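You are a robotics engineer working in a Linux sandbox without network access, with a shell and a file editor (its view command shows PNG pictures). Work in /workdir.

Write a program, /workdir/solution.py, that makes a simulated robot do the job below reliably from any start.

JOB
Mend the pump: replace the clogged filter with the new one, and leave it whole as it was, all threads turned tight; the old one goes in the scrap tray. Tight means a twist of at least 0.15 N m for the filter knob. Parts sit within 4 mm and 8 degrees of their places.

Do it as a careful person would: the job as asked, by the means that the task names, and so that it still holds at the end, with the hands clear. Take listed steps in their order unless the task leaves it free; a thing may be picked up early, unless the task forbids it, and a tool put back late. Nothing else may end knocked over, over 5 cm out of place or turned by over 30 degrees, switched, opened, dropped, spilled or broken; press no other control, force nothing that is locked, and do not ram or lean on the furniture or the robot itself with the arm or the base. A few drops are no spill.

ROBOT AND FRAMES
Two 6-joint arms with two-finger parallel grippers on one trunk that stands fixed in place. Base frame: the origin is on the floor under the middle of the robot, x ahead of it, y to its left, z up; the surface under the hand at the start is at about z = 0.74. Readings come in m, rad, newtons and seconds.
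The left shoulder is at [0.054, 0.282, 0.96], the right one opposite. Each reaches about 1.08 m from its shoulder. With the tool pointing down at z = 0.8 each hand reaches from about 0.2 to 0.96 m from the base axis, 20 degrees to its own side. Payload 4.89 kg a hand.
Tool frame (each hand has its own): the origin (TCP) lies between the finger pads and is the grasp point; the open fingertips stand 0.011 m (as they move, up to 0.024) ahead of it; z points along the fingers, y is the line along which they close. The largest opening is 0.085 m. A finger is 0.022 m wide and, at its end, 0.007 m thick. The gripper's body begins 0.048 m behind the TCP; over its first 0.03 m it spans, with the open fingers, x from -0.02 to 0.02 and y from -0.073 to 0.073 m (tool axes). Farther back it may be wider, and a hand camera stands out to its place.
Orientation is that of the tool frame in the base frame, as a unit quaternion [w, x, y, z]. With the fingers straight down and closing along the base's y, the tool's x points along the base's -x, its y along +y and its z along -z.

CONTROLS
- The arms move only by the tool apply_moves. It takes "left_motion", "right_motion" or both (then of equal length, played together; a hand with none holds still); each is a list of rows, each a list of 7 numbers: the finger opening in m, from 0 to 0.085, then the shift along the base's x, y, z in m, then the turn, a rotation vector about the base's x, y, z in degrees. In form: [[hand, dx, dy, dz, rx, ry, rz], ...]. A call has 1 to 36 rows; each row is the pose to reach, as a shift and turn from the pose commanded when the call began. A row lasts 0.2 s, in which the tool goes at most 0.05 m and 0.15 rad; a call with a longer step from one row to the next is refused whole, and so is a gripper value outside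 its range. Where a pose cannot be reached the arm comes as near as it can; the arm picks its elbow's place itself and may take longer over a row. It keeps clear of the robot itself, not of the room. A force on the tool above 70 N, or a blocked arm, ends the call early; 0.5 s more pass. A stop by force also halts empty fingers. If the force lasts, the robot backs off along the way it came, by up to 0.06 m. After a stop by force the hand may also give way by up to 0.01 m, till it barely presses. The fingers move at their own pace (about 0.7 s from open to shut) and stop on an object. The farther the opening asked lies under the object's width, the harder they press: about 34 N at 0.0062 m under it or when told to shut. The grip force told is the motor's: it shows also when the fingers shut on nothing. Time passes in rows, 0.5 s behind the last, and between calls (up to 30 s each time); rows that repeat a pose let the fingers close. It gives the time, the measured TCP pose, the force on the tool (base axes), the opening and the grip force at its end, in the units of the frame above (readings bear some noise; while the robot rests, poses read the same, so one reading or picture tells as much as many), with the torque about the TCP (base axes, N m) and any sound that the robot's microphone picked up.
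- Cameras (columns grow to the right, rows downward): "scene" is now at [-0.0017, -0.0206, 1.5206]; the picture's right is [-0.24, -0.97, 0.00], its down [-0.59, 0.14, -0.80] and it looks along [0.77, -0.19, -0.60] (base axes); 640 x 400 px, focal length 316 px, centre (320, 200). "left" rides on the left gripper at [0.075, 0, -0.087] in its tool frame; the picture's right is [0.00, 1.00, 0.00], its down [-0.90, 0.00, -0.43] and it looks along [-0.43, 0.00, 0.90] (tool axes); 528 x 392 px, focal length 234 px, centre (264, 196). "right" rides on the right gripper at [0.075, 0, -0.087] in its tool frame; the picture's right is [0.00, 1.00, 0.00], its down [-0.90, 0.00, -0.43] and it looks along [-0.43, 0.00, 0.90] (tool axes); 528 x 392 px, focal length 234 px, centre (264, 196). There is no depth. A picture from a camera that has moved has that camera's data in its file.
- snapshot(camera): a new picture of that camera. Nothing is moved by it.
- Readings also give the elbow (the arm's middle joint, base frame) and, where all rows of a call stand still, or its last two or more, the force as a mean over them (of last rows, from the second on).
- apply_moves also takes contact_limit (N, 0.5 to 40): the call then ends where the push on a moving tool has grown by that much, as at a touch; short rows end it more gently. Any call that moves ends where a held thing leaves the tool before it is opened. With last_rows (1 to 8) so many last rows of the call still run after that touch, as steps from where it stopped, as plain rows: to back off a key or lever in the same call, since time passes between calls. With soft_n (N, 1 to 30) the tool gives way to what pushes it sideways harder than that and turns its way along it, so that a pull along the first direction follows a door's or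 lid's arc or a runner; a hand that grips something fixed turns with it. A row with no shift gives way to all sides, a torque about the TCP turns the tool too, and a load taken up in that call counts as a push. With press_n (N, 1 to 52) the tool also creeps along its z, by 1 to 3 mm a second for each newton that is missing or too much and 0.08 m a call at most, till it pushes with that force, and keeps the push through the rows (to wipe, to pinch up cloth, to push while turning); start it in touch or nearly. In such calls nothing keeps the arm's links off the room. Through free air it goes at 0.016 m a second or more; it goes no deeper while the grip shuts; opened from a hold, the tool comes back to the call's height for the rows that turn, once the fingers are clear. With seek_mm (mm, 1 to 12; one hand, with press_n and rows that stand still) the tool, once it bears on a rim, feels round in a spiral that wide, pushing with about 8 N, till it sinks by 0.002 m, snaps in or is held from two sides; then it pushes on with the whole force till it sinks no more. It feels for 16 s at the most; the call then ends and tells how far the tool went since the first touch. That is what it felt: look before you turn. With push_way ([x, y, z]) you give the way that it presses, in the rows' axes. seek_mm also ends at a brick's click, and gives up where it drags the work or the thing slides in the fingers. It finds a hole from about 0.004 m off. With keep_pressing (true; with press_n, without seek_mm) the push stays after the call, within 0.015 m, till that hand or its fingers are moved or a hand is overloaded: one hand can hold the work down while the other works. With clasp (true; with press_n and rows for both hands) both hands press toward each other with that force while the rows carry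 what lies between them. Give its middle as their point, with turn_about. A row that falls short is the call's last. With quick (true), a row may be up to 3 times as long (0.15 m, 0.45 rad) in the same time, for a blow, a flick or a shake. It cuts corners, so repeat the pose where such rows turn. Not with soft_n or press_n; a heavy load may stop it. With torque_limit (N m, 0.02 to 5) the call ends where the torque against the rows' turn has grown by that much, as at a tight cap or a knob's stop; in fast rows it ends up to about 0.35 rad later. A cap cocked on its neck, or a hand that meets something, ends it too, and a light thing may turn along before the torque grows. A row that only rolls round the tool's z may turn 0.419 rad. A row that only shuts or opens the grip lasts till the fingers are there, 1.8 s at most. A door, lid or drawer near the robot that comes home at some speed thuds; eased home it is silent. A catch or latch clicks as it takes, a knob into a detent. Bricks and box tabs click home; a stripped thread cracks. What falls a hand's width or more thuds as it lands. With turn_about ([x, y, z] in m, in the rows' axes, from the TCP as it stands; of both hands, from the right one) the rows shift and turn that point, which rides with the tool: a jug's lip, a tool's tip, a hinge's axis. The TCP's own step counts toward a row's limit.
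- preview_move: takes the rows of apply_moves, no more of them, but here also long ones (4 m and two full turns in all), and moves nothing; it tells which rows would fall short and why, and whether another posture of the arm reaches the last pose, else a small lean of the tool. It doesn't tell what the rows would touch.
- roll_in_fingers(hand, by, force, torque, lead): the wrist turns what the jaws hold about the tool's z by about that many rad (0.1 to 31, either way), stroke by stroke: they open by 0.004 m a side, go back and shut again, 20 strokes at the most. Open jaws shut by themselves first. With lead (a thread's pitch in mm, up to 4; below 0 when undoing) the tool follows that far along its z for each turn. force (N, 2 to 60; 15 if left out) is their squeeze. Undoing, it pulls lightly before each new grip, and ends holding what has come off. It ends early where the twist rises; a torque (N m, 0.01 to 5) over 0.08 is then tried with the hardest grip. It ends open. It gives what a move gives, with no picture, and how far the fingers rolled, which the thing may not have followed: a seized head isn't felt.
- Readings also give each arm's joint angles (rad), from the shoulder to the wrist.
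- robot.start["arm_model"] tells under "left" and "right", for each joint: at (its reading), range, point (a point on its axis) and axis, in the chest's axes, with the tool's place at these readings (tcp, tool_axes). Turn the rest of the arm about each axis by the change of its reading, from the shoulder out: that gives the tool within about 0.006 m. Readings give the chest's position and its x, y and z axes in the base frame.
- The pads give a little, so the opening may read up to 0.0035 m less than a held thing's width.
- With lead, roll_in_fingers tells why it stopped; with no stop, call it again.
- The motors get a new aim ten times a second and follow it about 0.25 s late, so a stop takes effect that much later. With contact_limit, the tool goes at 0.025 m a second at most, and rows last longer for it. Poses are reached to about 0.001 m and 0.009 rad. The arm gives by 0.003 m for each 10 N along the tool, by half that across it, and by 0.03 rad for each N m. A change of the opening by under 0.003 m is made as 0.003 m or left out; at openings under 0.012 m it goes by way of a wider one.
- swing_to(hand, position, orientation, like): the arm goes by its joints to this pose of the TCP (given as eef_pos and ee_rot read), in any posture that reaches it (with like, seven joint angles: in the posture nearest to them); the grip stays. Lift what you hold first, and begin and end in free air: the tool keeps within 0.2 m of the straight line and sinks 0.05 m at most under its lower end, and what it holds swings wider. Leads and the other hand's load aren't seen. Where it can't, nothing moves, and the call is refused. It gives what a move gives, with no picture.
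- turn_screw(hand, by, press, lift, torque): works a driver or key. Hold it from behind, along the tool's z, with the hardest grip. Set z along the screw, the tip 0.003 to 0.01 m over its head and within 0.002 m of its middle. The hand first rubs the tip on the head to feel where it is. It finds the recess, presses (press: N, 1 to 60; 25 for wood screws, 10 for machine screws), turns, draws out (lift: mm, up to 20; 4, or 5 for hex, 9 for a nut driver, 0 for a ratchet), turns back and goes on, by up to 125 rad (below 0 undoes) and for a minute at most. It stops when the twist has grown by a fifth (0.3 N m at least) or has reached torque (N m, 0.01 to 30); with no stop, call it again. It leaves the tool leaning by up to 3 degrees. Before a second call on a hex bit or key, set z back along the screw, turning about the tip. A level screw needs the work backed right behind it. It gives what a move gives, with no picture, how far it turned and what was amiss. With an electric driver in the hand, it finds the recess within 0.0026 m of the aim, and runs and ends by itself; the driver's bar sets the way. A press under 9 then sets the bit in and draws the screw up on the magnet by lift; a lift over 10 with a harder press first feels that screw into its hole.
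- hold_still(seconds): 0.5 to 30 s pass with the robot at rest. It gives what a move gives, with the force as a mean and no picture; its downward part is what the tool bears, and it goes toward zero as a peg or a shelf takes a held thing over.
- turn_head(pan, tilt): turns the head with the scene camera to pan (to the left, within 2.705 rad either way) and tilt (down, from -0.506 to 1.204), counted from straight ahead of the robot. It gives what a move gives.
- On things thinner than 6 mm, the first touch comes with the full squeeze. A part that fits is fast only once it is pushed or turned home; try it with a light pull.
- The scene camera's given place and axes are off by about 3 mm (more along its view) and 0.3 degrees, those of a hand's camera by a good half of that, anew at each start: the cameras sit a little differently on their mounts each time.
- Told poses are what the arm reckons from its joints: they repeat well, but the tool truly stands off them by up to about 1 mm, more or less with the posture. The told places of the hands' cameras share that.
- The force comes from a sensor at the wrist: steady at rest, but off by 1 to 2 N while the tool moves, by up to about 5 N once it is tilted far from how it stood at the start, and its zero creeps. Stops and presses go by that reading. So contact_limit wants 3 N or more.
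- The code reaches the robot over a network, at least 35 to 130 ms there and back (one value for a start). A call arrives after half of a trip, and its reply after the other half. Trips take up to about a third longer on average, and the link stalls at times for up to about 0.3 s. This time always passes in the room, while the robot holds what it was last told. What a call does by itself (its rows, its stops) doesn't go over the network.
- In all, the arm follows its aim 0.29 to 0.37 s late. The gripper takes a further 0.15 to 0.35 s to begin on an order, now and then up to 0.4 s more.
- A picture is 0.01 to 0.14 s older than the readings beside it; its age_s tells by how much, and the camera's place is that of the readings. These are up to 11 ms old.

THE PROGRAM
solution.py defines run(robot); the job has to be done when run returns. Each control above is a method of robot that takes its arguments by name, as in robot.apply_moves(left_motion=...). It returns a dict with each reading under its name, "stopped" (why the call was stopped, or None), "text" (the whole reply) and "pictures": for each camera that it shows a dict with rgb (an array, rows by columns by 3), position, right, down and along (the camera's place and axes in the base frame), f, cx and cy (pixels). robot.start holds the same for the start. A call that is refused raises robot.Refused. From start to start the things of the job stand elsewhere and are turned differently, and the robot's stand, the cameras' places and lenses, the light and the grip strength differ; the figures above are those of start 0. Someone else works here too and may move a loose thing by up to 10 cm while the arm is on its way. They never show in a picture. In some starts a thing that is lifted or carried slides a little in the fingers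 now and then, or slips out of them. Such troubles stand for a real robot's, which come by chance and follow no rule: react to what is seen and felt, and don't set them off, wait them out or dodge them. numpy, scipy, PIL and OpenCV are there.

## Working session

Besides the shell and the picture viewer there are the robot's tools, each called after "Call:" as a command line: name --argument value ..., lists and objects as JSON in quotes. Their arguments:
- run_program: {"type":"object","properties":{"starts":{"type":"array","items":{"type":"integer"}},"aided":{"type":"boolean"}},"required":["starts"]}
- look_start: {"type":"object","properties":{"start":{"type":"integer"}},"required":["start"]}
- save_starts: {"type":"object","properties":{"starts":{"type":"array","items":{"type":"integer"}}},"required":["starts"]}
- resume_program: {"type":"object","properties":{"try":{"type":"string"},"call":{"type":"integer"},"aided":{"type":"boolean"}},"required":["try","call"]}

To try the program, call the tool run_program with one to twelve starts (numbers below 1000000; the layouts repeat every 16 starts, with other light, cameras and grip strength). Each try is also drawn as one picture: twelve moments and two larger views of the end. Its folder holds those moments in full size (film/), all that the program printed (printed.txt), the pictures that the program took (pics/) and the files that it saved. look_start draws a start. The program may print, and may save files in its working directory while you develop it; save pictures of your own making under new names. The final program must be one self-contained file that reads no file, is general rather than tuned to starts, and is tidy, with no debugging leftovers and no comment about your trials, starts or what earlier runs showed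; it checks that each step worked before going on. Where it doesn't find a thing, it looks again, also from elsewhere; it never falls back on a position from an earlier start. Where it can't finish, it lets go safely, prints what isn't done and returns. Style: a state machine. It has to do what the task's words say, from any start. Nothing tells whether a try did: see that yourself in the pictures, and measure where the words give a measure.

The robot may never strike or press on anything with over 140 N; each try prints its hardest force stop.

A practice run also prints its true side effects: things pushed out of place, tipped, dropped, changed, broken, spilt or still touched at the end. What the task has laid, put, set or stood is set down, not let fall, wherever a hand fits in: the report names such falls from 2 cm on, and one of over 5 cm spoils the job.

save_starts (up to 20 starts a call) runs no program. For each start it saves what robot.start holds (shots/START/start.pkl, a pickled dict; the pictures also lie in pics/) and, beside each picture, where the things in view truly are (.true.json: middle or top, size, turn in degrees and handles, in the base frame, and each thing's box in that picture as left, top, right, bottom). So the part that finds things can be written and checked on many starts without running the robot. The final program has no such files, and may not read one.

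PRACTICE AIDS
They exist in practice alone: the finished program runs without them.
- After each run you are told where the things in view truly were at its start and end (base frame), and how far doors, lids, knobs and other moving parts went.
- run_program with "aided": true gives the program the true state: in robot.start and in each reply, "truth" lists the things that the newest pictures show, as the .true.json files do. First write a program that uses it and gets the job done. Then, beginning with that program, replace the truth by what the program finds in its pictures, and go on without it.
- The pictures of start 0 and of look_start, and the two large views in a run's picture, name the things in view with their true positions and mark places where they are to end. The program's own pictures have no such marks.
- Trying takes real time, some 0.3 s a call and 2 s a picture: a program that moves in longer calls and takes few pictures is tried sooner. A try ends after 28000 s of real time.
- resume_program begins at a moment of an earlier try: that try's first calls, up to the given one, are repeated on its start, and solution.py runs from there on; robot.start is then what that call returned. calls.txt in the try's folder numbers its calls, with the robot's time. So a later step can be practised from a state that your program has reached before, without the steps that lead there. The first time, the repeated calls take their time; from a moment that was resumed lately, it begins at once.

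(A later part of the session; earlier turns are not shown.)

View /workdir/m1.png

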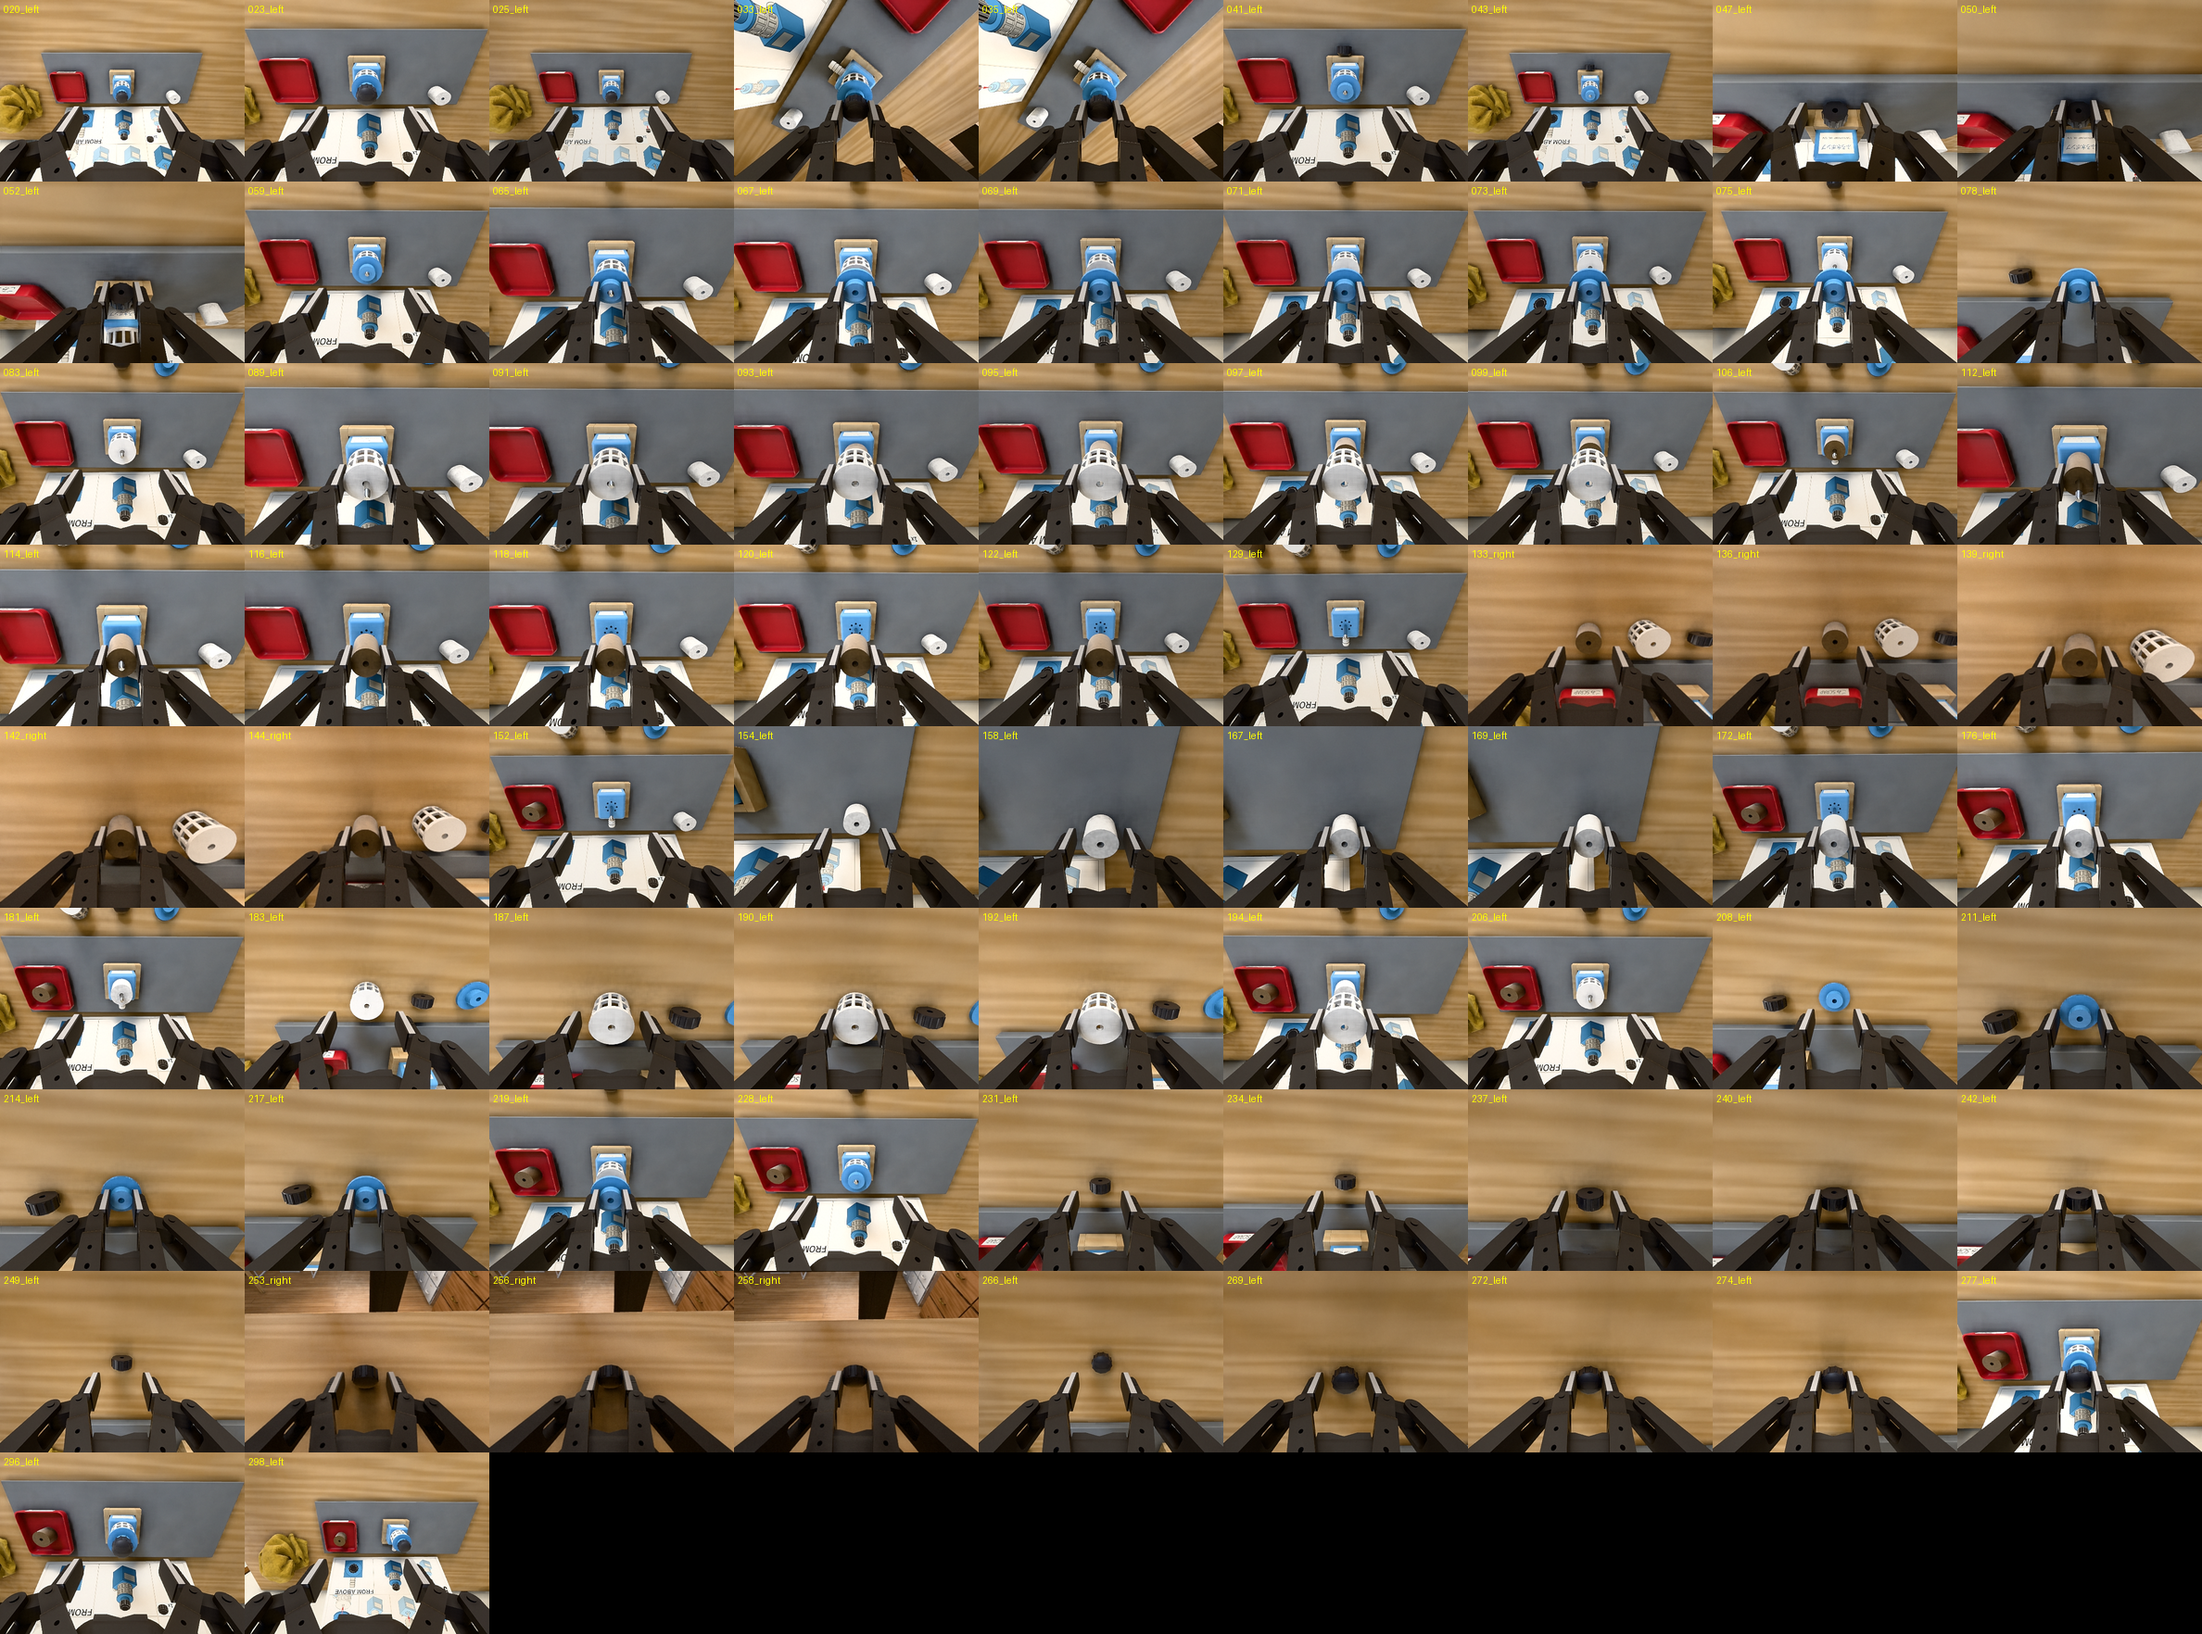

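View /workdir/m2.png

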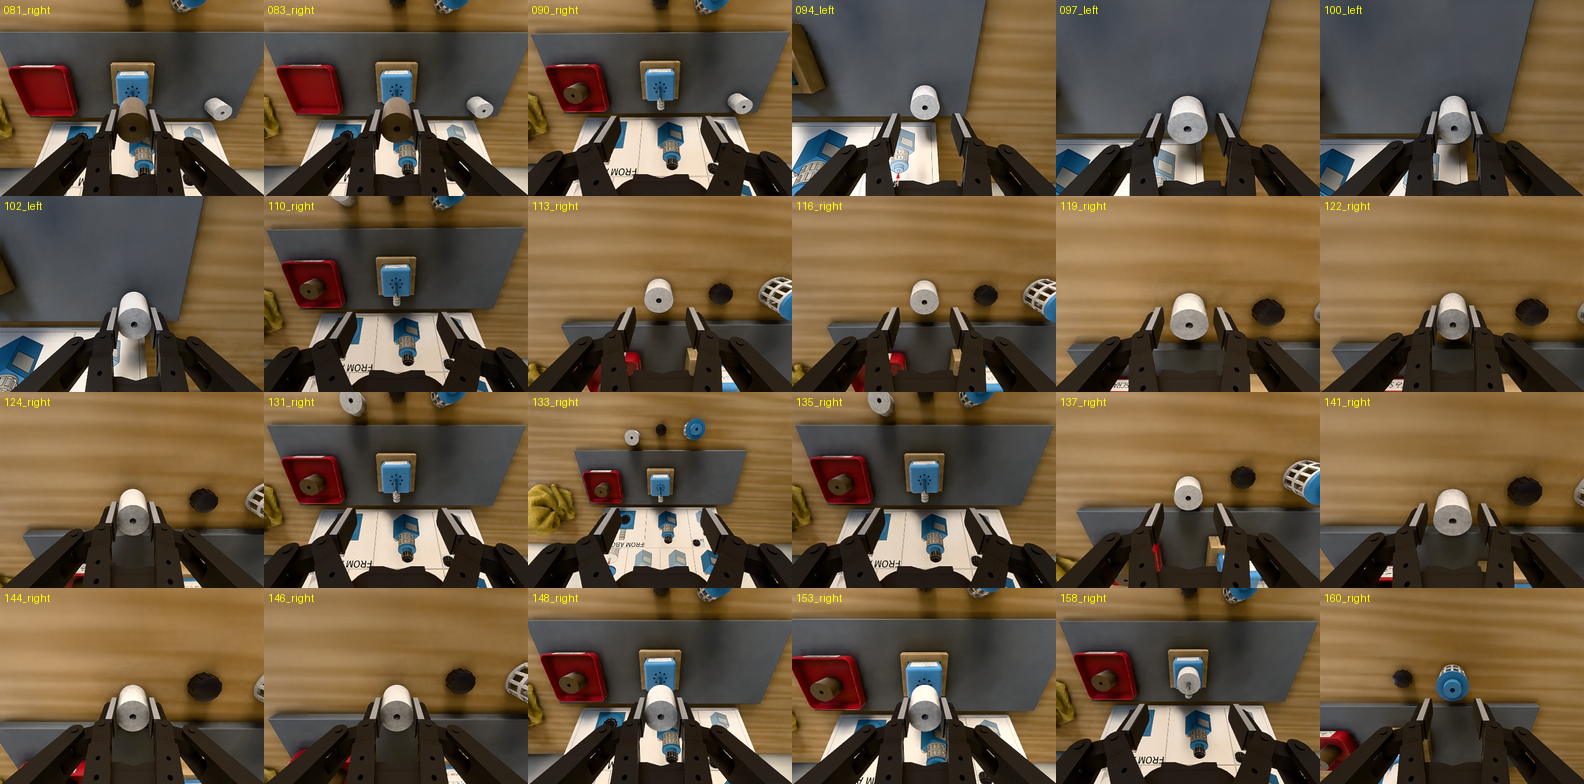

